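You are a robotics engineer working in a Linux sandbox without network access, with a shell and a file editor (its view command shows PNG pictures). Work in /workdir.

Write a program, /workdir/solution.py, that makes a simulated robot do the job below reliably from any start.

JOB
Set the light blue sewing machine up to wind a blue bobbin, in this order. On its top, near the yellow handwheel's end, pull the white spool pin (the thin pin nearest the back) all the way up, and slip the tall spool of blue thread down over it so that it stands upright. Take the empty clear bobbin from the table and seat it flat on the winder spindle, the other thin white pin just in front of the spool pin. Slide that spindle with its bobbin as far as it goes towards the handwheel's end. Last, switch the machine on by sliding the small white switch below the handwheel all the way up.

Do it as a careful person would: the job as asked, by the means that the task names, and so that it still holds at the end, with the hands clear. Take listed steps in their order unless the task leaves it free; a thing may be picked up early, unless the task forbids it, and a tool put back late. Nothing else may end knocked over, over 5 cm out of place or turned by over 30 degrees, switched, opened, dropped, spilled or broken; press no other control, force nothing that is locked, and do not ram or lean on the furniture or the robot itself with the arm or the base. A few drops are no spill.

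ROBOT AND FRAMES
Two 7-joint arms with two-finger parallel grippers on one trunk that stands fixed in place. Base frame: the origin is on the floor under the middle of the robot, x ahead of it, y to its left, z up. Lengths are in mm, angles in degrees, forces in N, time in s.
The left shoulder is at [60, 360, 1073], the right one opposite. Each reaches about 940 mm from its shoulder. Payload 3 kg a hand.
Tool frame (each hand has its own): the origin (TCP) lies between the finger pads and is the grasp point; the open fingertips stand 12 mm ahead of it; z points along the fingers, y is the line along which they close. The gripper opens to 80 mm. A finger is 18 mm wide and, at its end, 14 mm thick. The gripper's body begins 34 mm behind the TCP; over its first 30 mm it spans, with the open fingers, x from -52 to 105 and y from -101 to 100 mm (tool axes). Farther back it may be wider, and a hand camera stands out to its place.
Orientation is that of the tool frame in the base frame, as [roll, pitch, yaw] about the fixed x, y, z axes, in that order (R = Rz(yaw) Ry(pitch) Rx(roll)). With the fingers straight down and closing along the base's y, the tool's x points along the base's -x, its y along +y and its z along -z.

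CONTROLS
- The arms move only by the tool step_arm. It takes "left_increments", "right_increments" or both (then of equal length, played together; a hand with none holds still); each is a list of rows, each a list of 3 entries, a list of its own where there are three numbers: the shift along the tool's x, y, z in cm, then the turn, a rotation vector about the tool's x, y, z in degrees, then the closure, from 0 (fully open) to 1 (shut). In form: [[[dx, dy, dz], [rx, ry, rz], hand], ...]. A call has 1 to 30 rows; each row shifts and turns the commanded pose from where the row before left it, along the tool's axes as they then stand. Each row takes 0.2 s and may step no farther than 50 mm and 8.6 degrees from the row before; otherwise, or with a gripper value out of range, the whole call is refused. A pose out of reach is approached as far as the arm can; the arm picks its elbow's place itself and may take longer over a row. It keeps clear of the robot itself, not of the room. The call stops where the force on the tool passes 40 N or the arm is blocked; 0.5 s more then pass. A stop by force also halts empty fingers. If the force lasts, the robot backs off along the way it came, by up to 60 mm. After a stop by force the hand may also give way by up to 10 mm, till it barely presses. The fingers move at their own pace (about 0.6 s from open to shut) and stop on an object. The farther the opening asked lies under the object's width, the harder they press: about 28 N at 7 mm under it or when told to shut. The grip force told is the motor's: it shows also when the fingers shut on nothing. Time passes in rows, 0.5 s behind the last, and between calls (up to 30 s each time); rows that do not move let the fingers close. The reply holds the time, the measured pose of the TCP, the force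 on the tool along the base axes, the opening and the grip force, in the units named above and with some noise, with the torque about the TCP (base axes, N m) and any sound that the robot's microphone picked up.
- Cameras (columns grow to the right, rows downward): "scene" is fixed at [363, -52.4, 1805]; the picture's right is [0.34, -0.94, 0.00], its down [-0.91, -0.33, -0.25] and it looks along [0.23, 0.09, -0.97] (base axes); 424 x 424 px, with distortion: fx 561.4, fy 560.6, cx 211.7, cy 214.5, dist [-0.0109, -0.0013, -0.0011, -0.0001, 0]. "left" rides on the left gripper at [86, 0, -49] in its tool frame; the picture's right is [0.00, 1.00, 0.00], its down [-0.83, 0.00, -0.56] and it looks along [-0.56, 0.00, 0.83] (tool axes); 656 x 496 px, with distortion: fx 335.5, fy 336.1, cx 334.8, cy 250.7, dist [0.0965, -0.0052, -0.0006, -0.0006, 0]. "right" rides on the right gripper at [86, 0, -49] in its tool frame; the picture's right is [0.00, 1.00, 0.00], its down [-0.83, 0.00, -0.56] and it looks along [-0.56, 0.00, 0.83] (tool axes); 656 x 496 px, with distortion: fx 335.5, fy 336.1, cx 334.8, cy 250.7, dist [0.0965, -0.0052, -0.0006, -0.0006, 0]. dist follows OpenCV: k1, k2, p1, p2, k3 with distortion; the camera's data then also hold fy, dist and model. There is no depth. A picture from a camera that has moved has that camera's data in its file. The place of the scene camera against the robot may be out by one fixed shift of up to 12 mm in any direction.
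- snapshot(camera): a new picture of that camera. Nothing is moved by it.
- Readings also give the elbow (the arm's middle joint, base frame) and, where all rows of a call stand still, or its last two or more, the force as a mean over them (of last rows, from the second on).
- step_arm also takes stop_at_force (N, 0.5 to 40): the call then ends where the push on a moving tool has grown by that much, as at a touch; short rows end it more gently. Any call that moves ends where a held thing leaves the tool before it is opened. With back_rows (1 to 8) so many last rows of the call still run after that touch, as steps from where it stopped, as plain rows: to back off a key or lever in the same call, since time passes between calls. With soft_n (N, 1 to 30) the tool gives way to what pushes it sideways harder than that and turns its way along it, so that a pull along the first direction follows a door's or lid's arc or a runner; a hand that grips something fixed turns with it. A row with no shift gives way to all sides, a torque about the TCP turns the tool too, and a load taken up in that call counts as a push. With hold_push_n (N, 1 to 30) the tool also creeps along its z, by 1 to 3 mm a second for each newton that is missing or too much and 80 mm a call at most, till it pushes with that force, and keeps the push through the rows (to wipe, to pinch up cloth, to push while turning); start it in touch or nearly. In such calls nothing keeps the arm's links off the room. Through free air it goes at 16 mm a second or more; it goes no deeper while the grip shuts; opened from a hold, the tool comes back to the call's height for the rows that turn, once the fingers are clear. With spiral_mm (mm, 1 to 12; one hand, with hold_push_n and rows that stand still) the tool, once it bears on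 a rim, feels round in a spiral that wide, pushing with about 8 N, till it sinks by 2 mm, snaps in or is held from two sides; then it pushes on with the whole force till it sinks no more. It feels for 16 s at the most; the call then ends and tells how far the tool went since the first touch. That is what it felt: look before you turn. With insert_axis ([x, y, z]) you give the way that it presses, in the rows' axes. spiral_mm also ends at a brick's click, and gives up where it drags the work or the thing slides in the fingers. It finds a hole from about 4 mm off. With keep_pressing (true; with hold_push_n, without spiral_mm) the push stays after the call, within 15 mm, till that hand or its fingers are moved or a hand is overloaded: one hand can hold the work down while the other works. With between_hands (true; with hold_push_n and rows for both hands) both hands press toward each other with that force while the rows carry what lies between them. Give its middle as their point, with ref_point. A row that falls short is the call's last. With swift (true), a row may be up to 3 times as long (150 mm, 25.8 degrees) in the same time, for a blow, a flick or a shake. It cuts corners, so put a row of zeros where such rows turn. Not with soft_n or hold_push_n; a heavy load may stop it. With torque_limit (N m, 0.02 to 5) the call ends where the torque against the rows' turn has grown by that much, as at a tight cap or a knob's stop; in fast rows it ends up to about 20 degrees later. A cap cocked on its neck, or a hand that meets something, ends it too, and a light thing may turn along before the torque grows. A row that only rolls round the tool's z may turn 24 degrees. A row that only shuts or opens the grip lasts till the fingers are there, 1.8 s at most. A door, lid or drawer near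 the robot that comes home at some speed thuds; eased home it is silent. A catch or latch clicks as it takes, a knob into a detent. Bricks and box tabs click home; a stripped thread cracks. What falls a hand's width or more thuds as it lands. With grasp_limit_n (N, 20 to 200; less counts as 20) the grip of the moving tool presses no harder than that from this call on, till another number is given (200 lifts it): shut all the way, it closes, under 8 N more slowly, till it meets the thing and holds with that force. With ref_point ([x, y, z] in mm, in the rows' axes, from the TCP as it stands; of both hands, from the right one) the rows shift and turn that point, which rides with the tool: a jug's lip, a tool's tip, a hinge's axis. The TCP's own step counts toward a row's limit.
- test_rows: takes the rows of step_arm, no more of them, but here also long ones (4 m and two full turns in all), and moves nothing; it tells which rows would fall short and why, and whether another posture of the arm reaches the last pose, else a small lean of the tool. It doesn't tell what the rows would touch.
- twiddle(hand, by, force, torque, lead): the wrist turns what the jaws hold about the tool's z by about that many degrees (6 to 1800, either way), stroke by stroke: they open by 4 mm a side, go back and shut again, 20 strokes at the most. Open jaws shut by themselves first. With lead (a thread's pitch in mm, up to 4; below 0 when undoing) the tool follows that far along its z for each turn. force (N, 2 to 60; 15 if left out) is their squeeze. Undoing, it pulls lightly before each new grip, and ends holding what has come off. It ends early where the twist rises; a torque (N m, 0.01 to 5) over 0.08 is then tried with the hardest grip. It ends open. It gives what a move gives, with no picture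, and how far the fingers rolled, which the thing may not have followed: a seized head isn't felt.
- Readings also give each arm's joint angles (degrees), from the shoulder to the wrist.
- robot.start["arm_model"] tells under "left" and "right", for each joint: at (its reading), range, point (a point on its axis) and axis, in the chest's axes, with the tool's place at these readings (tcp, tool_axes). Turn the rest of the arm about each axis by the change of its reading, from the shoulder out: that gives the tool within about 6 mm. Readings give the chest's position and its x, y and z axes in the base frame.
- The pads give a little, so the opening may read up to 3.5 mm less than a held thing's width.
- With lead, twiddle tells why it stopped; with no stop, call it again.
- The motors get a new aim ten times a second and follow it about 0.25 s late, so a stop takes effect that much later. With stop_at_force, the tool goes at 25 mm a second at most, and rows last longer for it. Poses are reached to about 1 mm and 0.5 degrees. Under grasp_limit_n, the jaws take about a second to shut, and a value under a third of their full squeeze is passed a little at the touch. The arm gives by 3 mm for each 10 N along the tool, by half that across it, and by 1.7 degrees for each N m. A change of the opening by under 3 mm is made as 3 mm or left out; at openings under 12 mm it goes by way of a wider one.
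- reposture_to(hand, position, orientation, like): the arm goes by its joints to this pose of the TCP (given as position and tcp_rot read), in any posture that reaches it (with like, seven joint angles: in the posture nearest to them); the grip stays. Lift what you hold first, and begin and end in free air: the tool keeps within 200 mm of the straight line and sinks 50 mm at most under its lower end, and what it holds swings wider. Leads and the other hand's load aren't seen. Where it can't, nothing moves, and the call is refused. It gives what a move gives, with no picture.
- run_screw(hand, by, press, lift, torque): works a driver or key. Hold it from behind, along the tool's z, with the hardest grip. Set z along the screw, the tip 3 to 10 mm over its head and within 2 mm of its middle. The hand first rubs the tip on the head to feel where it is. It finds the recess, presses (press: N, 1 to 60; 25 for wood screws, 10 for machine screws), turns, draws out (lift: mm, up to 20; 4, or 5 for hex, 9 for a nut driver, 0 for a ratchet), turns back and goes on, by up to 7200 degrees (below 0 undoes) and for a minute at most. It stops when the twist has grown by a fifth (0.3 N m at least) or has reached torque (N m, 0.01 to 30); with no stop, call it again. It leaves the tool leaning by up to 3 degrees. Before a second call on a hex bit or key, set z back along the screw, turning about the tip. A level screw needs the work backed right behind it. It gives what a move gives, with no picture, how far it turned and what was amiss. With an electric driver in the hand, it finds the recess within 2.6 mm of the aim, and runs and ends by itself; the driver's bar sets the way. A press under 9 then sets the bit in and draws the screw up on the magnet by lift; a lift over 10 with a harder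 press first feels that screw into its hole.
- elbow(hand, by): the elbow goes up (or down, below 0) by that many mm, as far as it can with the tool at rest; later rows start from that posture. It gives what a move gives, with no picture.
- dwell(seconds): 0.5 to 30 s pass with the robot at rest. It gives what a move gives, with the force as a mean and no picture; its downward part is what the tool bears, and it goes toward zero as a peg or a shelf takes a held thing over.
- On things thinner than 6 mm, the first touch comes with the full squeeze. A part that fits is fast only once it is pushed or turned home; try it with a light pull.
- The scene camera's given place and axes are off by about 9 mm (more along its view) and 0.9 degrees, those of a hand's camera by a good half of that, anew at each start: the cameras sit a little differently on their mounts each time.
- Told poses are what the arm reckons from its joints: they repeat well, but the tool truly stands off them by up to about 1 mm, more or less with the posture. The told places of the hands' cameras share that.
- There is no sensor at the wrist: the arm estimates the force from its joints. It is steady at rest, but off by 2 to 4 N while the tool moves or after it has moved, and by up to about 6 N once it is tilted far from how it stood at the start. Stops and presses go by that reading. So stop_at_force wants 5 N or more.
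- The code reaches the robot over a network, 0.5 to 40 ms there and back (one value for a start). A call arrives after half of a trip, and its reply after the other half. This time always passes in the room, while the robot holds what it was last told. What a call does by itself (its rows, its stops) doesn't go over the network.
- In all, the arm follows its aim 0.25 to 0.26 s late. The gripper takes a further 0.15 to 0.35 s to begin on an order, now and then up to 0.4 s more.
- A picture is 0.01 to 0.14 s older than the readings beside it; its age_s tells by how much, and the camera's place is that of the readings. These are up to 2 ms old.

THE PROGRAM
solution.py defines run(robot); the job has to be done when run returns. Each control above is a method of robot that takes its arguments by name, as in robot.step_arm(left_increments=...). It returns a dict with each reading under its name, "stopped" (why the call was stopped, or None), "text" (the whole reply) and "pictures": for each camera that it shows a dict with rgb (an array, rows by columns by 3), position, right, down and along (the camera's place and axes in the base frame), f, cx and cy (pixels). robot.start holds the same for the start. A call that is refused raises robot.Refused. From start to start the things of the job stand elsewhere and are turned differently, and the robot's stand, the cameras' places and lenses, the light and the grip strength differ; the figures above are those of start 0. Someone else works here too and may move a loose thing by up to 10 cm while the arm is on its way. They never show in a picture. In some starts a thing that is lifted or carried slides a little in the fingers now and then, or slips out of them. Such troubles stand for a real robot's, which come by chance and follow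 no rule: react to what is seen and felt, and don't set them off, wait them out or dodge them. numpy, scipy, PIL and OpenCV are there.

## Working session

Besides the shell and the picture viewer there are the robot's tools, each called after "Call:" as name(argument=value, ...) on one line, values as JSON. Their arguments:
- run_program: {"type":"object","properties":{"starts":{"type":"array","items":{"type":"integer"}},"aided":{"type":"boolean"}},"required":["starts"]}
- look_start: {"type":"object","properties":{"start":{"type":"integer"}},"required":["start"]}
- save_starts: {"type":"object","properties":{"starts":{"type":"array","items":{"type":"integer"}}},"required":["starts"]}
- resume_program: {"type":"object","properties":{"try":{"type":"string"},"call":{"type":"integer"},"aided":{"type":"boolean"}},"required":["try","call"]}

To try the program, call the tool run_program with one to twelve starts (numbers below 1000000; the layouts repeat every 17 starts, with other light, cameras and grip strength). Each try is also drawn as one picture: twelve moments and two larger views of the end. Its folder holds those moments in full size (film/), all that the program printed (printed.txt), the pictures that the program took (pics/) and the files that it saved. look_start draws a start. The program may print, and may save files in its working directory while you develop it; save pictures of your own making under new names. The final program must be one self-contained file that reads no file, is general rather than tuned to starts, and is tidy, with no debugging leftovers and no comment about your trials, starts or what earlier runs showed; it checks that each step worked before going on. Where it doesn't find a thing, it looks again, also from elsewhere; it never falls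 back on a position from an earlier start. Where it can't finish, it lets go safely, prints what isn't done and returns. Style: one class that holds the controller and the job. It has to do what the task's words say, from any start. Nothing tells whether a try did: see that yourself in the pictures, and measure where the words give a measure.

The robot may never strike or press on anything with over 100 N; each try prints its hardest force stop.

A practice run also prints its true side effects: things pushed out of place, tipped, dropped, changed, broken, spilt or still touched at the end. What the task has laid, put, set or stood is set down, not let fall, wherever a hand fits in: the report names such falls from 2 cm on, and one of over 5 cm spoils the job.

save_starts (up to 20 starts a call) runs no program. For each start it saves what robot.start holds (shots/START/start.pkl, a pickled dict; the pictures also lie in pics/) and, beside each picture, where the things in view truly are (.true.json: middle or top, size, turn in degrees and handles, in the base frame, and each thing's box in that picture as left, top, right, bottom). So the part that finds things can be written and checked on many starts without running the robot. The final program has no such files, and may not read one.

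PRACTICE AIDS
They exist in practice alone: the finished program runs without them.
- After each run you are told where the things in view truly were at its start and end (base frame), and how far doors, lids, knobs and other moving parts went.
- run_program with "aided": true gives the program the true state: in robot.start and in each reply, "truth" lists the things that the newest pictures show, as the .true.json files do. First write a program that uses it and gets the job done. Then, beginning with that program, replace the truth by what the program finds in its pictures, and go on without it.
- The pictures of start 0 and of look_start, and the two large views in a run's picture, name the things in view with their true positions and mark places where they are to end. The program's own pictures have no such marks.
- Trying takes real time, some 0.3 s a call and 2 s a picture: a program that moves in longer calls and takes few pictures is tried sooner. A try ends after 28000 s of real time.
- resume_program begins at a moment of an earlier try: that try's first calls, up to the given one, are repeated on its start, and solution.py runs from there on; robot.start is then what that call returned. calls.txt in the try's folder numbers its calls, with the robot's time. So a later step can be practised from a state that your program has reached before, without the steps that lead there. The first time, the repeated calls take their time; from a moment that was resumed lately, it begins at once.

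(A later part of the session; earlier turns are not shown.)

Call:
run_program(starts=[7,10,13,14,16,28,4,15])

```text
start 7: the program ran to its end; ended at 284 s after 203 calls; force stops 0; side effects: none; picture: runs/015_start7/film.png
truly, at the start (base frame, mm): spool pin middle [650.0, -167.0, 978.0], slid to -0.0 (shut 0.0, open 32.0); thread spool middle [635.0, 100.0, 772.0], turned -180.0 degrees; spool pin seat top [650.0, -167.0, 986.0], turned -180.0 degrees; empty bobbin middle [740.0, 127.0, 756.0], turned -10.0 degrees; winder spindle seat top [630.0, -144.0, 990.0], turned -180.0 degrees; power switch middle [587.0, -109.0, 853.0], slid to -0.0 (shut 0.0, open 10.0); winder spindle middle [630.0, -144.0, 995.0], turned to -0.0 degrees (shut 0.0, open 360.0); handwheel middle [580.0, -137.0, 940.0], turned to -0.0 degrees (shut 0.0, open 360.0); stitch dial middle [726.0, -80.0, 947.0], turned to 40.0 degrees (shut 0.0, open 280.0)
truly, at the end (base frame, mm): thread spool middle [650.0, -167.0, 1008.0], turned 167.0 degrees; spool pin seat top [650.0, -167.0, 986.0], turned -180.0 degrees; empty bobbin middle [624.0, -144.0, 996.0], turned -21.0 degrees; winder spindle seat top [624.0, -144.0, 990.0], turned -180.0 degrees; power switch middle [587.0, -109.0, 863.0], slid to 10.0 (shut 0.0, open 10.0); winder spindle middle [624.0, -144.0, 995.0], turned to -3.4 degrees (shut 0.0, open 360.0); handwheel middle [580.0, -137.0, 940.0], turned to -0.0 degrees (shut 0.0, open 360.0); button dish middle [340.0, 340.0, 760.0], turned -180.0 degrees
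truly, parts that move: spool pin slides from 0 (shut) to 32 (open) mm: -0 at the start, -0 to 32 on the way, 31.9 at the end; power switch slides from 0 (shut) to 10 (open) mm: -0 at the start, -0 to 10 on the way, 10 at the end; winder spindle turns from 0 (shut) to 360 (open) degrees: -0 at the start, -3.4 to -0 on the way, -3.4 at the end; handwheel turns from 0 (shut) to 360 (open) degrees: -0 at the start, -0 to -0 on the way, -0 at the end; stitch dial turns from 0 (shut) to 280 (open) degrees: 40 at the start, 40 to 40 on the way, 40 at the end; tension dial turns from 0 (shut) to 160 (open) degrees: 80 at the start, 80 to 80 on the way, 80 at the end; reverse lever slides from 0 (shut) to 12 (open) mm: -0 at the start, -0 to -0 on the way, -0 at the end; presser foot lever turns from 0 (shut) to 55 (open) degrees: -0 at the start, -0 to -0 on the way, -0 at the end
101 Setback: the empty bobbin slipped out

start 10: the program ran to its end; ended at 202 s after 157 calls; force stops 0; side effects: none; picture: runs/015_start10/film.png
truly, at the start (base frame, mm): spool pin middle [650.0, -167.0, 978.0], slid to -0.0 (shut 0.0, open 32.0); thread spool middle [635.0, 100.0, 772.0], turned -180.0 degrees; spool pin seat top [650.0, -167.0, 986.0], turned -180.0 degrees; empty bobbin middle [773.0, 131.0, 756.0], turned -98.0 degrees; winder spindle seat top [630.0, -144.0, 990.0], turned -180.0 degrees; power switch middle [587.0, -109.0, 853.0], slid to -0.0 (shut 0.0, open 10.0); winder spindle middle [630.0, -144.0, 995.0], turned to -0.0 degrees (shut 0.0, open 360.0); handwheel middle [580.0, -137.0, 940.0], turned to -0.0 degrees (shut 0.0, open 360.0); stitch dial middle [726.0, -80.0, 947.0], turned to 40.0 degrees (shut 0.0, open 280.0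); sewing machine middle [727.0, -137.0, 875.0], turned -180.0 degrees; tension dial middle [783.0, -96.0, 954.0], turned to 80.0 degrees (shut 0.0, open 160.0); presser foot lever middle [799.0, -209.0, 885.0], turned to -0.0 degrees (shut 0.0, open 55.0); reverse lever middle [645.0, -87.0, 851.0], slid to -0.0 (shut 0.0, open 12.0); power plug middle [580.0, -157.0, 802.0], turned -90.0 degrees; pedal plug middle [582.0, -115.0, 809.0], turned -90.0 degrees; presser foot middle [800.0, -162.0, 843.0], slid to -0.0 (shut 0.0, open 8.0)
truly, at the end (base frame, mm): thread spool middle [650.0, -168.0, 1008.0], turned 168.0 degrees; spool pin seat top [650.0, -167.0, 986.0], turned -180.0 degrees; empty bobbin middle [624.0, -144.0, 996.0], turned -31.0 degrees; winder spindle seat top [624.0, -144.0, 990.0], turned -180.0 degrees; power switch middle [587.0, -109.0, 863.0], slid to 10.0 (shut 0.0, open 10.0); winder spindle middle [624.0, -144.0, 995.0], turned to -1.6 degrees (shut 0.0, open 360.0); handwheel middle [580.0, -137.0, 940.0], turned to 0.0 degrees (shut 0.0, open 360.0); button dish middle [340.0, 340.0, 760.0], turned -180.0 degrees
truly, parts that move: spool pin slides from 0 (shut) to 32 (open) mm: -0 at the start, -0 to 32 on the way, 32 at the end; power switch slides from 0 (shut) to 10 (open) mm: -0 at the start, -0 to 10 on the way, 10 at the end; winder spindle turns from 0 (shut) to 360 (open) degrees: -0 at the start, -1.6 to 1.8 on the way, -1.6 at the end; handwheel turns from 0 (shut) to 360 (open) degrees: -0 at the start, -0 to -0 on the way, 0 at the end; stitch dial turns from 0 (shut) to 280 (open) degrees: 40 at the start, 40 to 40 on the way, 40 at the end; tension dial turns from 0 (shut) to 160 (open) degrees: 80 at the start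, 80 to 80 on the way, 80 at the end; presser foot lever turns from 0 (shut) to 55 (open) degrees: -0 at the start, -0 to -0 on the way, -0 at the end; reverse lever slides from 0 (shut) to 12 (open) mm: -0 at the start, -0 to -0 on the way, -0 at the end

start 13: the program ran to its end; ended at 2382 s after 909 calls; force stops 0; side effects: spool blue tipped; power switch was not taken as far as it goes; picture: runs/015_start13/film.png
truly, at the start (base frame, mm): spool pin middle [650.0, -217.0, 978.0], slid to -0.0 (shut 0.0, open 32.0); thread spool middle [628.0, 70.0, 772.0], turned 57.0 degrees; spool pin seat top [650.0, -217.0, 986.0], turned -180.0 degrees; empty bobbin middle [775.0, 85.0, 756.0], turned 36.0 degrees; winder spindle seat top [630.0, -194.0, 990.0], turned -180.0 degrees; power switch middle [587.0, -159.0, 853.0], slid to -0.0 (shut 0.0, open 10.0); winder spindle middle [630.0, -194.0, 995.0], turned to -0.0 degrees (shut 0.0, open 360.0); handwheel middle [580.0, -187.0, 940.0], turned to -0.0 degrees (shut 0.0, open 360.0); stitch dial middle [726.0, -130.0, 947.0], turned to 40.0 degrees (shut 0.0, open 280.0); sewing machine middle [727.0, -187.0, 875.0], turned -180.0 degrees; thread spool middle [575.0, 90.0, 772.0], turned 180.0 degrees; tension dial middle [783.0, -146.0, 954.0], turned to 80.0 degrees (shut 0.0, open 160.0); reverse lever middle [645.0, -137.0, 851.0], slid to -0.0 (shut 0.0, open 12.0); power plug middle [580.0, -207.0, 802.0], turned -90.0 degrees; pedal tread middle [509.0, -33.0, 772.0], turned to -0.0 degrees (shut 0.0, open 7.0); presser foot lever middle [799.0, -259.0, 885.0], turned to -0.0 degrees (shut 0.0, open 55.0)
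truly, at the end (base frame, mm): spool pin middle [650.0, -217.0, 1010.0], slid to 32.0 (shut 0.0, open 32.0); thread spool middle [660.0, -68.0, 762.0], turned 114.0 degrees; spool pin seat top [650.0, -217.0, 986.0], turned -180.0 degrees; empty bobbin middle [775.0, 85.0, 756.0], turned 36.0 degrees; winder spindle seat top [630.0, -194.0, 990.0], turned -180.0 degrees; power switch middle [587.0, -159.0, 853.0], slid to -0.0 (shut 0.0, open 10.0); winder spindle middle [630.0, -194.0, 995.0], turned to -0.0 degrees (shut 0.0, open 360.0); handwheel middle [580.0, -187.0, 940.0], turned to 0.0 degrees (shut 0.0, open 360.0); lid middle [310.0, 470.0, 844.0], turned 100.0 degrees; bead jar middle [310.0, 470.0, 799.0], turned 100.0 degrees; stitch dial middle [726.0, -130.0, 947.0], turned to 40.0 degrees (shut 0.0, open 280.0); button middle [470.0, 400.0, 752.0], turned -100.0 degrees; power plug middle [580.0, -207.0, 802.0], turned -90.0 degrees; sewing machine middle [727.0, -187.0, 875.0], turned -180.0 degrees
truly, parts that move: spool pin slides from 0 (shut) to 32 (open) mm: -0 at the start, -0 to 32 on the way, 32 at the end; power switch slides from 0 (shut) to 10 (open) mm: -0 at the start, -0 to -0 on the way, -0 at the end; winder spindle turns from 0 (shut) to 360 (open) degrees: -0 at the start, -0 to -0 on the way, -0 at the end; handwheel turns from 0 (shut) to 360 (open) degrees: -0 at the start, -0 to -0 on the way, 0 at the end; stitch dial turns from 0 (shut) to 280 (open) degrees: 40 at the start, 40 to 40 on the way, 40 at the end; tension dial turns from 0 (shut) to 160 (open) degrees: 80 at the start, 80 to 80 on the way, 80 at the end; reverse lever slides from 0 (shut) to 12 (open) mm: -0 at the start, -0 to -0 on the way, -0 at the end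; pedal tread turns from 0 (shut) to 7 (open) degrees: -0 at the start, -0 to -0 on the way, -0 at the end
225 Setback: the blue spool wasn't found within reach
365 Setback: the blue spool slipped out
493 Setback: the blue spool wasn't found within reach
652 Setback: the blue spool wasn't found within reach
798 Setback: the blue spool wasn't found within reach
907 Setback: the blue spool wasn't found within reach
909 Not done: the spool isn't on its pin; the bobbin isn't on the spindle; the spindle isn't slid over; the machine isn't switched on

start 14: the program ran to its end; ended at 576 s after 352 calls; force stops 1, the hardest at 40 N; side effects: power switch was not taken as far as it goes; picture: runs/015_start14/film.png
truly, at the start (base frame, mm): spool pin middle [650.0, -167.0, 978.0], slid to -0.0 (shut 0.0, open 32.0); thread spool middle [635.0, 100.0, 772.0], turned -180.0 degrees; spool pin seat top [650.0, -167.0, 986.0], turned -180.0 degrees; empty bobbin middle [763.0, 130.0, 756.0], turned 142.0 degrees; winder spindle seat top [630.0, -144.0, 990.0], turned -180.0 degrees; power switch middle [587.0, -109.0, 853.0], slid to -0.0 (shut 0.0, open 10.0); winder spindle middle [630.0, -144.0, 995.0], turned to -0.0 degrees (shut 0.0, open 360.0); handwheel middle [580.0, -137.0, 940.0], turned to -0.0 degrees (shut 0.0, open 360.0); stitch dial middle [726.0, -80.0, 947.0], turned to 40.0 degrees (shut 0.0, open 280.0); tension dial middle [783.0, -96.0, 954.0], turned to 80.0 degrees (shut 0.0, open 160.0); power plug middle [580.0, -157.0, 802.0], turned -90.0 degrees; sewing machine middle [727.0, -137.0, 875.0], turned -180.0 degrees; pedal plug middle [582.0, -115.0, 809.0], turned -90.0 degrees; reverse lever middle [645.0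, -87.0, 851.0], slid to -0.0 (shut 0.0, open 12.0); pedal cord middle [466.0, -178.0, 753.0]; thread spool middle [575.0, 140.0, 772.0], turned 180.0 degrees
truly, at the end (base frame, mm): spool pin middle [650.0, -167.0, 1010.0], slid to 31.9 (shut 0.0, open 32.0); thread spool middle [639.0, 54.0, 772.0], turned 137.0 degrees; spool pin seat top [650.0, -167.0, 986.0], turned -180.0 degrees; empty bobbin middle [763.0, 130.0, 756.0], turned 142.0 degrees; winder spindle seat top [630.0, -144.0, 990.0], turned -180.0 degrees; bobbin winder middle [630.0, -144.0, 987.0], slid to 0.0 (shut 0.0, open 6.0); power switch middle [587.0, -109.0, 853.0], slid to -0.0 (shut 0.0, open 10.0); winder spindle middle [630.0, -144.0, 995.0], turned to -0.0 degrees (shut 0.0, open 360.0); handwheel middle [580.0, -137.0, 940.0], turned to -0.0 degrees (shut 0.0, open 360.0); button dish middle [340.0, 340.0, 760.0], turned -180.0 degrees
truly, parts that move: spool pin slides from 0 (shut) to 32 (open) mm: -0 at the start, -0 to 32 on the way, 31.9 at the end; power switch slides from 0 (shut) to 10 (open) mm: -0 at the start, -0 to -0 on the way, -0 at the end; winder spindle turns from 0 (shut) to 360 (open) degrees: -0 at the start, -0 to -0 on the way, -0 at the end; handwheel turns from 0 (shut) to 360 (open) degrees: -0 at the start, -0 to -0 on the way, -0 at the end; stitch dial turns from 0 (shut) to 280 (open) degrees: 40 at the start, 40 to 40 on the way, 40 at the end; tension dial turns from 0 (shut) to 160 (open) degrees: 80 at the start, 80 to 80 on the way, 80 at the end; reverse lever slides from 0 (shut) to 12 (open) mm: -0 at the start, -0 to -0 on the way, -0 at the end; presser foot lever turns from 0 (shut) to 55 (open) degrees: -0 at the start, -0 to -0 on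 the way, -0 at the end
91 Setback: the blue spool doesn't go down onto its seat
121 Setback: the blue spool slipped out
208 Setback: the blue spool doesn't go down onto its seat
252 Setback: the blue spool doesn't go down onto its seat
296 Setback: the blue spool doesn't go down onto its seat
343 Setback: the blue spool doesn't go down onto its seat
352 Not done: the spool isn't on its pin; the bobbin isn't on the spindle; the spindle isn't slid over; the machine isn't switched on

start 16: the program ran to its end; ended at 209 s after 160 calls; force stops 0; side effects: none; picture: runs/015_start16/film.png
truly, at the start (base frame, mm): spool pin middle [650.0, -117.0, 978.0], slid to -0.0 (shut 0.0, open 32.0); thread spool middle [635.0, 150.0, 772.0], turned 180.0 degrees; spool pin seat top [650.0, -117.0, 986.0], turned 180.0 degrees; empty bobbin middle [740.0, 214.0, 756.0], turned 42.0 degrees; winder spindle seat top [630.0, -94.0, 990.0], turned 180.0 degrees; power switch middle [587.0, -59.0, 853.0], slid to -0.0 (shut 0.0, open 10.0); winder spindle middle [630.0, -94.0, 995.0], turned to -0.0 degrees (shut 0.0, open 360.0); handwheel middle [580.0, -87.0, 940.0], turned to -0.0 degrees (shut 0.0, open 360.0); stitch dial middle [726.0, -31.0, 947.0], turned to 40.0 degrees (shut 0.0, open 280.0); tension dial middle [783.0, -46.0, 954.0], turned to 80.0 degrees (shut 0.0, open 160.0); sewing machine middle [727.0, -87.0, 875.0], turned 180.0 degrees; presser foot lever middle [799.0, -159.0, 885.0], turned to -0.0 degrees (shut 0.0, open 55.0); reverse lever middle [644.0, -37.0, 851.0], slid to -0.0 (shut 0.0, open 12.0); power plug middle [580.0, -107.0, 802.0], turned -90.0 degrees; pedal plug middle [582.0, -65.0, 809.0], turned -90.0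 degrees; presser foot middle [800.0, -112.0, 843.0], slid to -0.0 (shut 0.0, open 8.0)
truly, at the end (base frame, mm): thread spool middle [650.0, -117.0, 1008.0], turned 166.0 degrees; spool pin seat top [650.0, -117.0, 986.0], turned 180.0 degrees; empty bobbin middle [623.0, -95.0, 996.0], turned 83.0 degrees; winder spindle seat top [624.0, -94.0, 990.0], turned 180.0 degrees; power switch middle [587.0, -59.0, 863.0], slid to 10.0 (shut 0.0, open 10.0); winder spindle middle [624.0, -94.0, 995.0], turned to -4.4 degrees (shut 0.0, open 360.0); handwheel middle [580.0, -87.0, 940.0], turned to 0.0 degrees (shut 0.0, open 360.0); lid middle [310.0, 570.0, 844.0], turned 100.0 degrees; button dish middle [340.0, 390.0, 760.0], turned 180.0 degrees; denim patch middle [527.0, 346.0, 751.0], its own corners [[599.0, 418.0, 751.0], [482.0, 432.0, 753.0], [458.0, 277.0, 751.0], [575.0, 262.0, 751.0]], 100% lying open
truly, parts that move: spool pin slides from 0 (shut) to 32 (open) mm: -0 at the start, -0 to 32 on the way, 32 at the end; power switch slides from 0 (shut) to 10 (open) mm: -0 at the start, -0 to 10 on the way, 10 at the end; winder spindle turns from 0 (shut) to 360 (open) degrees: -0 at the start, -8.1 to -0 on the way, -4.4 at the end; handwheel turns from 0 (shut) to 360 (open) degrees: -0 at the start, -0 to -0 on the way, 0 at the end; stitch dial turns from 0 (shut) to 280 (open) degrees: 40 at the start, 40 to 40 on the way, 40 at the end; tension dial turns from 0 (shut) to 160 (open) degrees: 80 at the start, 80 to 80 on the way, 80 at the end; presser foot lever turns from 0 (shut) to 55 (open) degrees: -0 at the start, -0 to -0 on the way, -0 at the end; reverse lever slides from 0 (shut) to 12 (open) mm: -0 at the start, -0 to -0 on the way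, -0 at the end

start 28: the program ran to its end; ended at 215 s after 170 calls; force stops 0; side effects: none; picture: runs/015_start28/film.png
truly, at the start (base frame, mm): spool pin middle [700.0, -117.0, 978.0], slid to -0.0 (shut 0.0, open 32.0); thread spool middle [675.0, 148.0, 772.0], turned 102.0 degrees; spool pin seat top [700.0, -117.0, 986.0], turned 180.0 degrees; empty bobbin middle [811.0, 205.0, 756.0], turned -19.0 degrees; winder spindle seat top [680.0, -94.0, 990.0], turned 180.0 degrees; power switch middle [637.0, -59.0, 853.0], slid to -0.0 (shut 0.0, open 10.0); winder spindle middle [680.0, -94.0, 995.0], turned to -0.0 degrees (shut 0.0, open 360.0); handwheel middle [630.0, -87.0, 940.0], turned to -0.0 degrees (shut 0.0, open 360.0); stitch dial middle [776.0, -31.0, 947.0], turned to 40.0 degrees (shut 0.0, open 280.0)
truly, at the end (base frame, mm): thread spool middle [700.0, -118.0, 1008.0], turned 76.0 degrees; spool pin seat top [700.0, -117.0, 986.0], turned 180.0 degrees; empty bobbin middle [674.0, -94.0, 996.0], turned -55.0 degrees; winder spindle seat top [674.0, -94.0, 990.0], turned 180.0 degrees; power switch middle [637.0, -59.0, 863.0], slid to 10.0 (shut 0.0, open 10.0); winder spindle middle [674.0, -94.0, 995.0], turned to 9.5 degrees (shut 0.0, open 360.0); handwheel middle [630.0, -87.0, 940.0], turned to 0.0 degrees (shut 0.0, open 360.0); button dish middle [390.0, 390.0, 760.0], turned 180.0 degrees; pincushion middle [365.0, 245.0, 770.0], turned 180.0 degrees
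truly, parts that move: spool pin slides from 0 (shut) to 32 (open) mm: -0 at the start, -0 to 32 on the way, 32 at the end; power switch slides from 0 (shut) to 10 (open) mm: -0 at the start, -0 to 10 on the way, 10 at the end; winder spindle turns from 0 (shut) to 360 (open) degrees: -0 at the start, -0 to 9.6 on the way, 9.5 at the end; handwheel turns from 0 (shut) to 360 (open) degrees: -0 at the start, -0 to -0 on the way, 0 at the end; stitch dial turns from 0 (shut) to 280 (open) degrees: 40 at the start, 40 to 40 on the way, 40 at the end; tension dial turns from 0 (shut) to 160 (open) degrees: 80 at the start, 80 to 80 on the way, 80 at the end; reverse lever slides from 0 (shut) to 12 (open) mm: -0 at the start, -0 to -0 on the way, -0 at the end; presser foot lever turns from 0 (shut) to 55 (open) degrees: -0 at the start, -0 to -0 on the way, -0 at the end

start 4: the program ran to its end; ended at 230 s after 172 calls; force stops 0; side effects: none; picture: runs/015_start4/film.png
truly, at the start (base frame, mm): spool pin middle [650.0, -167.0, 978.0], slid to -0.0 (shut 0.0, open 32.0); thread spool middle [635.0, 100.0, 772.0], turned -180.0 degrees; spool pin seat top [650.0, -167.0, 986.0], turned -180.0 degrees; empty bobbin middle [754.0, 131.0, 756.0], turned -52.0 degrees; winder spindle seat top [630.0, -144.0, 990.0], turned -180.0 degrees; power switch middle [587.0, -109.0, 853.0], slid to -0.0 (shut 0.0, open 10.0); winder spindle middle [630.0, -144.0, 995.0], turned to -0.0 degrees (shut 0.0, open 360.0); handwheel middle [580.0, -137.0, 940.0], turned to -0.0 degrees (shut 0.0, open 360.0); stitch dial middle [726.0, -80.0, 947.0], turned to 40.0 degrees (shut 0.0, open 280.0); tension dial middle [783.0, -96.0, 954.0], turned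 to 80.0 degrees (shut 0.0, open 160.0); reverse lever middle [645.0, -87.0, 851.0], slid to -0.0 (shut 0.0, open 12.0); sewing machine middle [727.0, -137.0, 875.0], turned -180.0 degrees; power plug middle [580.0, -157.0, 802.0], turned -90.0 degrees; thread spool middle [575.0, 140.0, 772.0], turned 180.0 degrees; pedal plug middle [582.0, -115.0, 809.0], turned -90.0 degrees; thread spool middle [700.0, 75.0, 772.0], turned -180.0 degrees
truly, at the end (base frame, mm): spool pin middle [650.0, -167.0, 1010.0], slid to 32.0 (shut 0.0, open 32.0); thread spool middle [650.0, -168.0, 1008.0], turned -125.0 degrees; spool pin seat top [650.0, -167.0, 986.0], turned -180.0 degrees; empty bobbin middle [624.0, -144.0, 996.0], turned 17.0 degrees; winder spindle seat top [624.0, -144.0, 990.0], turned -180.0 degrees; power switch middle [587.0, -109.0, 863.0], slid to 10.0 (shut 0.0, open 10.0); winder spindle middle [624.0, -144.0, 995.0], turned to -8.1 degrees (shut 0.0, open 360.0); handwheel middle [580.0, -137.0, 940.0], turned to -0.0 degrees (shut 0.0, open 360.0); button dish middle [340.0, 340.0, 760.0], turned -180.0 degrees
truly, parts that move: spool pin slides from 0 (shut) to 32 (open) mm: -0 at the start, -0 to 32 on the way, 32 at the end; power switch slides from 0 (shut) to 10 (open) mm: -0 at the start, -0 to 10 on the way, 10 at the end; winder spindle turns from 0 (shut) to 360 (open) degrees: -0 at the start, -8.2 to -0 on the way, -8.1 at the end; handwheel turns from 0 (shut) to 360 (open) degrees: -0 at the start, -0 to -0 on the way, -0 at the end; stitch dial turns from 0 (shut) to 280 (open) degrees: 40 at the start, 40 to 40 on the way, 40 at the end; tension dial turns from 0 (shut) to 160 (open) degrees: 80 at the start, 80 to 80 on the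 way, 80 at the end; reverse lever slides from 0 (shut) to 12 (open) mm: -0 at the start, -0 to -0 on the way, -0 at the end; presser foot lever turns from 0 (shut) to 55 (open) degrees: -0 at the start, -0 to -0 on the way, -0 at the end

start 15: the program ran to its end; ended at 212 s after 163 calls; force stops 0; side effects: none; picture: runs/015_start15/film.png
truly, at the start (base frame, mm): spool pin middle [650.0, -167.0, 978.0], slid to -0.0 (shut 0.0, open 32.0); thread spool middle [655.0, 115.0, 772.0], turned 156.0 degrees; spool pin seat top [650.0, -167.0, 986.0], turned -180.0 degrees; empty bobbin middle [735.0, 130.0, 756.0], turned 90.0 degrees; winder spindle seat top [630.0, -144.0, 990.0], turned -180.0 degrees; power switch middle [587.0, -109.0, 853.0], slid to -0.0 (shut 0.0, open 10.0); winder spindle middle [630.0, -144.0, 995.0], turned to -0.0 degrees (shut 0.0, open 360.0); handwheel middle [580.0, -137.0, 940.0], turned to -0.0 degrees (shut 0.0, open 360.0); stitch dial middle [726.0, -80.0, 947.0], turned to 40.0 degrees (shut 0.0, open 280.0); tension dial middle [783.0, -96.0, 954.0], turned to 80.0 degrees (shut 0.0, open 160.0); thread spool middle [575.0, 140.0, 772.0], turned 180.0 degrees; reverse lever middle [645.0, -87.0, 851.0], slid to -0.0 (shut 0.0, open 12.0); thread spool middle [700.0, 75.0, 772.0], turned -180.0 degrees; sewing machine middle [727.0, -137.0, 875.0], turned -180.0 degrees; pedal tread middle [509.0, 17.0, 772.0], turned to -0.0 degrees (shut 0.0, open 7.0); foot pedal middle [506.0, 13.0, 761.0], turned 147.0 degrees
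truly, at the end (base frame, mm): thread spool middle [651.0, -168.0, 1008.0], turned 168.0 degrees; spool pin seat top [650.0, -167.0, 986.0], turned -180.0 degrees; empty bobbin middle [625.0, -144.0, 996.0], turned 146.0 degrees; winder spindle seat top [624.0, -144.0, 990.0], turned -180.0 degrees; power switch middle [587.0, -109.0, 863.0], slid to 10.0 (shut 0.0, open 10.0); winder spindle middle [624.0, -144.0, 995.0], turned to -2.3 degrees (shut 0.0, open 360.0); handwheel middle [580.0, -137.0, 940.0], turned to -0.0 degrees (shut 0.0, open 360.0); button dish middle [340.0, 340.0, 760.0], turned -180.0 degrees
truly, parts that move: spool pin slides from 0 (shut) to 32 (open) mm: -0 at the start, -0 to 32 on the way, 32 at the end; power switch slides from 0 (shut) to 10 (open) mm: -0 at the start, -0 to 10 on the way, 10 at the end; winder spindle turns from 0 (shut) to 360 (open) degrees: -0 at the start, -2.3 to -0 on the way, -2.3 at the end; handwheel turns from 0 (shut) to 360 (open) degrees: -0 at the start, -0 to -0 on the way, -0 at the end; stitch dial turns from 0 (shut) to 280 (open) degrees: 40 at the start, 40 to 40 on the way, 40 at the end; tension dial turns from 0 (shut) to 160 (open) degrees: 80 at the start, 80 to 80 on the way, 80 at the end; reverse lever slides from 0 (shut) to 12 (open) mm: -0 at the start, -0 to -0 on the way, -0 at the end; pedal tread turns from 0 (shut) to 7 (open) degrees: -0 at the start, -0 to -0 on the way, -0 at the end
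```

```bash
cd /workdir && sed -n '/choose_grip/,/^121 /p' runs/015_start14/debug.txt | grep -v "read_travel\|fit measure_machine" | sed -E 's/others .*clutter/clutter/; s/ +/ /g' | cut -c1-170 | awk 'NR<60'; grep -n "EVENT" runs/015_start14/debug.txt | cut -c1-200; grep "measure_load view\|Setback" runs/015_start14/debug.txt | sed -E 's/ +/ /g; s/measure_load view[0-9]+ -> None//' | tail -22
```

```text
 49 58.6 choose_grip b(633,101,771 0.84) [grips] 40 -> Grip(h-20 t10 b0 w26) 
 51 63.3 cross [633.5 101.12 856.66] -20 10 -> None 
 fit locate pic 53 [634.76 100.61 770.76 -0. ] 0.79
 54 67.4 feel left [634.76 100.61 811.76] 8 4 h-20/t10.0 -> False | at [634.4, 101.6, 811.6] F [0.0, -0.5, 2.0] gap 38.4 
 fit locate pic 56 [642.78 94.53 770.67 0. ] 0.14
 56 68.4 grasp b(633,101,771 0.84) Grip(h-20 t10 b0 w26) -> False 
 58 71.7 cross [622.29 123.38 938.63] 0 0 -> None 
 60 72.7 read_table view60 [669.79 123.38 748.63] blue spool -> [b(634,36,771 0.82)] clutter 890 cpu 1.6
 60 72.7 choose_grip b(634,36,771 0.82) [grips] 40 -> Grip(h-35 t10 b0 w26) 
 62 77.8 cross [633.61 35.9 856.67] -35 10 -> None 
 fit locate pic 64 [634.52 35.82 770.8 -0. ] 0.79
 65 81.8 feel left [634.52 35.82 811.8 ] 8 4 h-35/t10.0 -> False | at [635.3, 36.2, 812.6] F [-0.4, -0.3, 0.7] gap 38.2 
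 fit locate pic 67 [635.19 35.23 770.69 -0. ] 0.78
 68 84.9 feel left [635.19 35.23 784.69] 8 4 h-35/t10.0 -> False | at [634.8, 35.3, 784.7] F [0.3, 0.2, 0.8] gap 38.2 
 69 86.4 feel left [635.19 35.23 776.69] 8 2 h-35/t10.0 -> False | at [635.2, 35.8, 776.5] F [0.1, 0.5, 1.3] gap 38.2 
 70 87.5 open_to left 0.00 -> None | at [635.2, 35.8, 776.4] F [0.2, 0.7, 1.2] gap 25.0 
 71 88.7 grasp b(634,36,771 0.82) Grip(h-35 t10 b0 w26) -> True 
 fit measure_load pic 73 [634.57 36.08 801.48] 0.58
 73 89.7 measure_load view73 -> None centre [1.09 0.38 4.5 ] top [-0.17 0. -0.98] 
 75 94.6 cross [ 649.78 -167.1 1090.56] -35.01 10 -> None 
 fit measure_load pic 77 [ 648.35 -166.37 1085.56] 0.57
 77 95.6 measure_load view77 -> None centre [1.2 0.16 4.91] top [-0.17 0. -0.98] 
 78 98.0 feel left [ 650.2 -166.35 1061.38] 8 4 h-35/t10.0 -> False | at [650.2, -167.0, 1060.7] F [-1.5, 1.0, 0.6] gap 25.0 
 foot blue spool [ 0.37 -0.53 48.62]
 fit measure_load pic 80 [ 649.88 -166.83 1058.11] 0.55
 80 99.1 measure_load view80 -> None centre [0.66 0.15 2.31] top [-0.17 0. -0.98] 
 81 100.1 feel left [ 650.02 -166.28 1058.93] 8 4 h-35/t10.0 -> False | at [649.3, -166.5, 1058.4] F [-1.2, 1.1, 0.6] gap 25.0 
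 foot blue spool [-0.51 -0.64 48.77]
 fit measure_load pic 83 [ 649.83 -165.88 1056.51] 0.57
 83 101.1 measure_load view83 -> None centre [0.56 0.28 2.33] top [-0.17 0. -0.98] 
 84 102.5 feel left [ 650.12 -166.31 1055.35] 6 1.50 h-35/t10.0 -> False | at [650.2, -165.8, 1056.0] F [-0.8, 1.5, 0.0] gap 25.0 
 foot blue spool [-0.23 0.47 46.65]
 85 104.3 feel left [ 650.12 -166.31 1047.35] 6 1.50 h-35/t10.0 -> False | at [650.4, -166.2, 1047.5] F [-0.2, 2.3, 0.5] gap 25.0 
 foot blue spool [ 0.12 0.25 38.15]
 86 106.6 feel left [ 650.12 -166.31 1035.35] 6 1.50 h-35/t10.0 -> False | at [651.0, -166.3, 1035.8] F [0.1, 0.2, 0.8] gap 25.0 
 foot blue spool [ 0.71 0.51 26.45]
 87 108.9 feel left [ 650.12 -166.31 1023.35] 6 1.50 h-35/t10.0 -> False | at [650.0, -166.2, 1024.4] F [-0.2, 0.2, 1.4] gap 25.0 
 foot blue spool [-0.16 0.02 15.05]
 88 111.1 feel left [ 650.12 -166.31 1012.35] 6 1.50 h-35/t10.0 -> False | at [650.5, -166.3, 1012.5] F [0.2, 0.4, 0.5] gap 25.0 
 foot blue spool [0.26 0.23 3.15]
 89 112.7 feel left [ 650.12 -166.31 1007.35] 6 1.50 h-35/t10.0 -> True | at [650.5, -166.1, 1012.4] F [0.3, 0.5, 1.5] gap 25.0 stopped in row 4 
 foot blue spool [0.15 0.39 3.05]
 fit measure_load pic 91 [ 650.23 -166.25 1009.83] 0.45
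 91 113.7 measure_load view91 -> None centre [ 0.55 -0.13 2.51] top [-0.17 0. -0.98] 
Setback: the blue spool doesn't go down onto its seat
 94 119.4 cross [638.33 53.94 848.53] -20 10 -> None 
 95 122.8 feel left [638.33 53.94 779.53] 8 5 -> False | at [638.3, 54.5, 780.9] F [-0.3, -0.3, 1.7] gap 25.0 
 96 124.7 feel left [638.33 53.94 767.53] 6 1.50 -> True | at [638.7, 54.5, 776.3] F [-0.3, 0.0, 0.5] gap 25.0 stopped in row 7 
 97 125.6 open_to left 35.00 -> None | at [638.7, 54.5, 776.2] F [-0.5, -0.1, 0.4] gap 34.8 
 98 127.5 put_down 10 -> None 
 fit locate pic 103 [ 649.24 -173.23 1007.03 -0. ] 0.11
103 138.0 check_pin -> None on False lift 32.2 
105 142.1 cross [620.9 124.02 938.88] 0 0 -> None 
107 143.1 read_table view107 [668.4 124.02 748.88] blue spool -> [b(637,55,771 0.80) b(548,223,762 L-1 0.50)] clutter 884 cpu 10.1
107 143.1 choose_grip b(637,55,771 0.80) [grips] 40 -> Grip(h-25 t10 b0 w26) 
109 156.5 cross [637.43 55.08 856.91] -25 10 -> None 
 fit locate pic 111 [638.41 54.74 770.97 0. ] 0.76
112 160.7 feel left [638.41 54.74 811.97] 8 4 h-25/t10.0 -> False | at [638.7, 54.3, 812.2] F [-0.2, 0.3, 0.2] gap 38.2 
 fit locate pic 114 [639.52 54.31 770.68 -0. ] 0.76
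92:121 step_arm EVENT None stopped in row 5 (left hand): the held thing left the tool; the commanded pose is now the measured one
110:140 step_arm EVENT None stopped in row 7 (left hand): the force on the tool passed its limit at 40 N (the readings are from after the stop); the commanded pose is now the measured one
190 302.0  centre [2.17 0.05 5.4 ] top [-0.17 -0. -0.98] 
194 309.3  centre [2.13 0.12 5.21] top [-0.17 -0. -0.98] 
197 313.4  centre [1.1 0.13 2.38] top [-0.17 -0. -0.98] 
200 315.5  centre [2.21 0.57 5.29] top [-0.17 -0. -0.98] 
208 327.2  centre [1.43 0.19 2.29] top [-0.17 -0. -0.98] 
Setback: the blue spool doesn't go down onto its seat
237 380.8  centre [ 1.85 -0.12 5.02] top [-0.17 0. -0.99] 
241 386.9  centre [1.34 0.1 2.8 ] top [-0.17 0. -0.99] 
244 390.5  centre [1.16 0.42 2.48] top [-0.17 0. -0.99] 
252 402.6  centre [1.21 0.34 2.14] top [-0.17 0. -0.99] 
Setback: the blue spool doesn't go down onto its seat
281 456.8  centre [1.48 0.11 5.27] top [-0.17 0. -0.99] 
285 463.7  centre [0.7 0.33 2.29] top [-0.17 0. -0.99] 
288 468.0  centre [0.62 0.24 2.53] top [-0.17 0. -0.99] 
296 480.1  centre [0.96 0.15 2.54] top [-0.17 0. -0.99] 
Setback: the blue spool doesn't go down onto its seat
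325 533.0  centre [1.11 0.32 4.65] top [-0.17 -0. -0.99] 
329 539.1  centre [1.37 0.41 4.83] top [-0.17 -0. -0.99] 
332 542.5  centre [0.68 0.34 1.94] top [-0.17 -0. -0.99] 
335 544.5  centre [0.61 0.18 2.04] top [-0.17 -0. -0.99] 
343 557.0  centre [0.53 0.25 2.17] top [-0.17 -0. -0.99] 
Setback: the blue spool doesn't go down onto its seat
```

```bash
cd /workdir && sed -n '/^118 /,/^1[5][0-9] .*grasp/p' runs/015_start14/debug.txt | grep -v "read_travel\|fit measure_machine" | sed -E 's/others .*clutter/clutter/; s/ +/ /g' | cut -c1-190 | awk 'NR<40'; python3 dev/show.py runs/015_start14 4 360 1.6 73,340,380 77,340,380 80,340,380 91,340,380
```

```text
118 167.3 grasp b(637,55,771 0.80) Grip(h-25 t10 b0 w26) -> True 
 fit measure_load pic 120 [639.52 55.62 801.33] 0.58
120 168.4 measure_load view120 -> None centre [1.17 0.27 5.45] top [-0.17 -0. -0.98] 
121 step_arm EVENT None stopped in row 5 (left hand): the held thing left the tool; the commanded pose is now the measured one
 ! cross [ 649.78 -166.4 1091.75] -34.73 10 the blue spool slipped out
Setback: the blue spool slipped out
122 171.1 open_to left 8.00 -> None | at [639.1, 55.2, 903.0] F [1.2, -0.7, 0.8] gap 7.9 
 fit locate pic 127 [ 655.69 -170.36 1006.8 0. ] 0.11
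127 181.0 check_pin -> None on False lift 32.1 
129 185.1 cross [621.07 123.86 939.06] 0 0 -> None 
131 186.1 read_table view131 [668.57 123.86 749.06] blue spool -> [b(677,83,762 L74 0.67) b(548,222,762 L-2 0.49)] clutter 893 cpu 9.3
133 198.5 cross [677.11 83.26 852.07] 39.29 0 -> None 
 fit locate pic 135 [680.84 82.06 761.72 4.14] 0.76
135 199.6 look_along b(677,83,762 L74 0.67) -> b(681,82,762 L78 0.76) 
135 199.6 choose_grip b(681,82,762 L78 0.76) [grips] 40 -> Grip(h-12 t15 b0 w44) 
137 202.8 cross [680.84 82.06 843.64] -11.56 15 -> None 
138 205.7 feel left [680.84 82.06 798.64] 8 4 h-12/t15.0 -> False | at [680.5, 82.1, 798.8] F [-1.0, 0.1, 0.5] gap 55.9 
139 207.7 feel left [680.84 82.06 771.64] 8 4 h-12/t15.0 -> False | at [680.6, 82.2, 771.2] F [0.7, -0.2, 0.9] gap 55.9 
140 step_arm EVENT None stopped in row 7 (left hand): the force on the tool passed its limit at 40 N (the readings are from after the stop); the commanded pose is now the measured one
140 209.5 feel left [680.84 82.06 758.64] 6 1.50 h-12/t15.0 -> True | at [680.5, 82.5, 763.3] F [-0.9, -0.1, 0.6] gap 55.9 stopped in row 7 
142 211.9 open_to left 0.00 -> None | at [680.4, 82.3, 764.3] F [-0.2, 0.3, -0.8] gap 43.7 
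143 213.0 grasp b(681,82,762 L78 0.76) Grip(h-12 t15 b0 w44) -> True 
146 218.5 cross [638.46 53.74 839.72] 60 15 -> None 
147 221.6 feel left [638.46 53.74 770.72] 8 5 -> True | at [639.0, 53.2, 785.9] F [0.7, 0.1, 2.2] gap 43.0 stopped in row 13 
148 222.9 feel left [638.46 53.74 758.72] 6 1.50 -> True | at [638.9, 53.0, 785.9] F [0.3, 0.0, 2.1] gap 43.0 stopped in row 4 
149 223.8 open_to left 53.00 -> None | at [638.9, 53.0, 785.8] F [0.6, 0.0, 1.6] gap 53.0 
150 225.7 put_down 15 -> None 
152 229.8 cross [621.07 123.86 939.06] 0 0 -> None 
154 230.8 read_table view154 [668.57 123.86 749.06] blue spool -> [b(637,53,762 L151 0.76) b(548,223,762 L-2 0.49)] clutter 885 cpu 9.3
156 243.0 cross [636.69 53.16 851.92] -29.21 0 -> None 
 fit locate pic 158 [638.3 52.99 761.57 -0.23] 0.78
158 244.0 look_along b(637,53,762 L151 0.76) -> b(638,53,762 L151 0.78) 
158 244.0 choose_grip b(638,53,762 L151 0.78) [grips] 100 -> Grip(h-29 t30 b0 w26) 
160 246.7 cross [638.3 52.99 844.47] -29.44 30 -> None 
161 249.6 feel left [638.3 52.99 799.47] 8 4 h-29/t30.0 -> False | at [638.2, 52.9, 797.9] F [0.1, 0.4, -0.4] gap 38.4 
162 251.5 feel left [638.3 52.99 772.47] 8 4 h-29/t30.0 -> False | at [638.2, 53.2, 773.4] F [-2.4, 0.6, -0.3] gap 38.4 
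163 254.0 feel left [638.3 52.99 759.47] 6 1.50 h-29/t30.0 -> True | at [637.6, 53.3, 764.4] F [-3.2, 1.1, 0.8] gap 38.4 stopped in row 9 
165 256.1 open_to left 0.00 -> None | at [638.1, 53.4, 765.1] F [-2.2, 0.7, -0.4] gap 23.5 
166 257.2 grasp b(638,53,762 L151 0.78) Grip(h-29 t30 b0 w26) -> True 
```

View /workdir/dev/a.png

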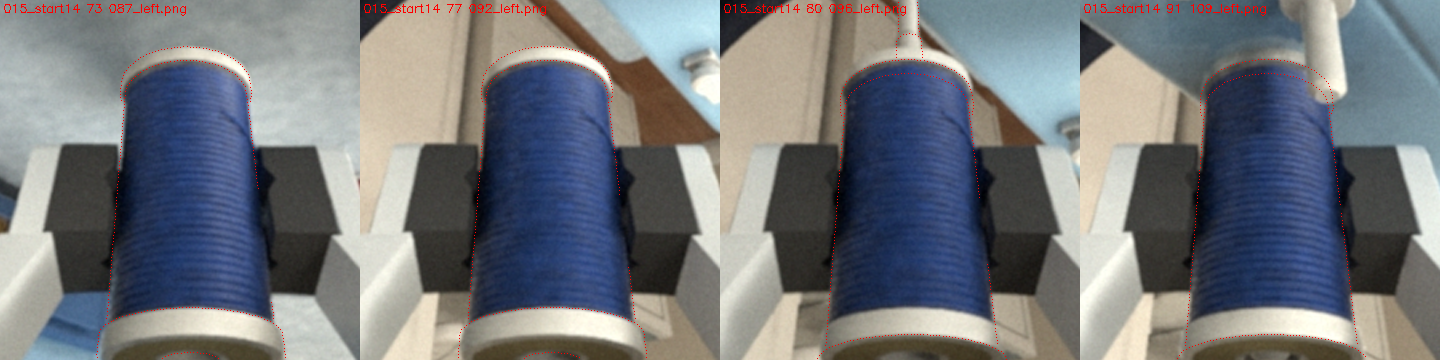

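```bash
cd /workdir && grep -E "read_table|look_along|choose_grip|grasp|put_down|Setback|fit locate" runs/015_start13/debug.txt | sed -E 's/others .*//; s/ +/ /g; s/read_table view[0-9]+//; s/blue spool //; s/ 7[45][0-9]\.[0-9]*//' | grep -v "\-> \[\]" | cut -c1-130 | awk 'NR<75'
```

```text
 49 56.9  [669.61 73.26] -> [b(628,70,772 0.83)] 
 49 56.9 choose_grip b(628,70,772 0.83) [grips] 40 -> Grip(h-25 t20 b0 w26) 
 fit locate pic 53 [628.12 69.4 771.91 -0. ] 0.74
 fit locate pic 56 [628.28 69.05 771.87 -0. ] 0.57
 56 66.9 grasp b(628,70,772 0.83) Grip(h-25 t20 b0 w26) -> False 
 60 71.5  [669.61 73.26] -> [b(628,70,772 0.83)] 
 60 71.5 choose_grip b(628,70,772 0.83) [grips] 40 -> Grip(h-20 t20 b0 w26) 
 fit locate pic 64 [628.21 69.34 772.01 -0. ] 0.71
 fit locate pic 67 [627.97 69.36 772. -0. ] 0.54
 67 81.0 grasp b(628,70,772 0.83) Grip(h-20 t20 b0 w26) -> False 
 71 85.3  [669.86 3.26] -> [b(628,70,772 0.75)] 
 71 85.3 choose_grip b(628,70,772 0.75) [grips] 40 -> Grip(h-20 t20 b0 w26) 
 fit locate pic 75 [628.31 69.59 771.93 -0. ] 0.69
 fit locate pic 78 [628.22 69.54 771.86 -0. ] 0.59
 78 95.8 grasp b(628,70,772 0.75) Grip(h-20 t20 b0 w26) -> False 
 82 100.1  [669.23 183.26] -> [b(628,70,772 0.86)] 
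 82 100.1 choose_grip b(628,70,772 0.86) [grips] 40 -> Grip(h-20 t20 b0 w26) 
 fit locate pic 86 [628.41 69.54 772.03 -0. ] 0.71
 fit locate pic 89 [628.15 69.6 772.08 -0. ] 0.54
 89 110.2 grasp b(628,70,772 0.86) Grip(h-20 t20 b0 w26) -> False 
 93 114.7  [509.86 2.71] -> [b(628,71,772 0.86)] 
 93 114.7 choose_grip b(628,71,772 0.86) [grips] 40 -> Grip(h-20 t20 b0 w26) 
 fit locate pic 97 [628.26 69.69 771.92 -0. ] 0.70
 fit locate pic 100 [628.23 69.66 772.04 -0. ] 0.54
100 125.0 grasp b(628,71,772 0.86) Grip(h-20 t20 b0 w26) -> False 
127 173.6  [349.23 182.15] -> [b(472,400,772 0.47)] 
127 173.6 choose_grip b(472,400,772 0.47) [grips] 40 -> Grip(h15 t20 b0 w26) 
 fit locate pic 131 [470.84 397.66 771.71 0. ] 0.24
131 181.1 grasp b(472,400,772 0.47) Grip(h15 t20 b0 w26) -> False 
142 203.6  [669.61 73.26] -> [b(628,69,772 0.82)] 
142 203.6 choose_grip b(628,69,772 0.82) [grips] 40 -> Grip(h-20 t20 b0 w26) 
 fit locate pic 147 [628.33 69.53 772.04 0. ] 0.70
 fit locate pic 150 [628.14 69.29 772.13 -0. ] 0.55
150 217.8 grasp b(628,69,772 0.82) Grip(h-20 t20 b0 w26) -> False 
155 226.1  [669.61 73.26] -> [b(628,69,772 0.83)] 
155 226.1 choose_grip b(628,69,772 0.83) [grips] 40 -> Grip(h-25 t20 b0 w26) 
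 fit locate pic 160 [628.26 69.49 771.99 0. ] 0.71
 fit locate pic 163 [628.11 69.34 771.97 -0. ] 0.56
163 240.7 grasp b(628,69,772 0.83) Grip(h-25 t20 b0 w26) -> False 
168 248.9  [669.86 3.26] -> [b(628,69,772 0.84)] 
168 248.9 choose_grip b(628,69,772 0.84) [grips] 40 -> Grip(h-20 t20 b0 w26) cpu 1.0
 fit locate pic 173 [628.11 69.4 772. 0. ] 0.68
 fit locate pic 176 [628.12 69.25 772.19 -0. ] 0.56
176 263.2 grasp b(628,69,772 0.84) Grip(h-20 t20 b0 w26) -> False 
181 271.6  [669.23 183.26] -> [b(628,69,772 0.82)] 
181 271.6 choose_grip b(628,69,772 0.82) [grips] 40 -> Grip(h-20 t20 b0 w26) cpu 1.2
 fit locate pic 186 [628.33 69.53 771.96 0. ] 0.71
 fit locate pic 189 [628.29 69.22 771.93 -0. ] 0.55
189 286.6 grasp b(628,69,772 0.82) Grip(h-20 t20 b0 w26) -> False 
197 299.9  [509.23 182.71] -> [b(628,69,772 0.85)] 
197 299.9 choose_grip b(628,69,772 0.85) [grips] 40 -> Grip(h-20 t20 b0 w26) cpu 1.2
 fit locate pic 202 [628.2 69.46 771.98 -0. ] 0.70
 fit locate pic 205 [628.28 69.39 772.07 -0. ] 0.52
205 314.7 grasp b(628,69,772 0.85) Grip(h-20 t20 b0 w26) -> False 
Setback: the wasn't found within reach
231 367.5  [669.61 73.26] -> [b(628,70,772 0.82)] 
231 367.5 choose_grip b(628,70,772 0.82) [grips] 40 -> Grip(h-20 t20 b0 w26) 
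 fit locate pic 235 [628.42 69.57 772.01 -0. ] 0.71
 fit locate pic 238 [628.23 69.34 772.05 -0. ] 0.55
238 377.4 grasp b(628,70,772 0.82) Grip(h-20 t20 b0 w26) -> False 
242 381.7  [669.61 73.26] -> [b(628,70,772 0.81)] 
242 381.7 choose_grip b(628,70,772 0.81) [grips] 40 -> Grip(h-20 t20 b0 w26) 
 fit locate pic 246 [628.34 69.67 771.94 0. ] 0.72
 fit locate pic 249 [628.22 69.51 771.9 -0. ] 0.54
249 391.4 grasp b(628,70,772 0.81) Grip(h-20 t20 b0 w26) -> False 
253 395.9  [669.86 3.26] -> [b(628,70,772 0.75)] 
253 395.9 choose_grip b(628,70,772 0.75) [grips] 40 -> Grip(h-20 t20 b0 w26) 
 fit locate pic 257 [628.09 69.62 771.88 -0. ] 0.69
 fit locate pic 260 [628.31 69.59 772.25 -0. ] 0.53
260 405.7 grasp b(628,70,772 0.75) Grip(h-20 t20 b0 w26) -> False 
264 410.0  [669.23 183.26] -> [b(628,70,772 0.86)] 
264 410.0 choose_grip b(628,70,772 0.86) [grips] 40 -> Grip(h-20 t20 b0 w26) 
 fit locate pic 268 [628.46 69.49 771.91 -0. ] 0.71
 fit locate pic 271 [628.28 69.23 771.93 -0. ] 0.53
```

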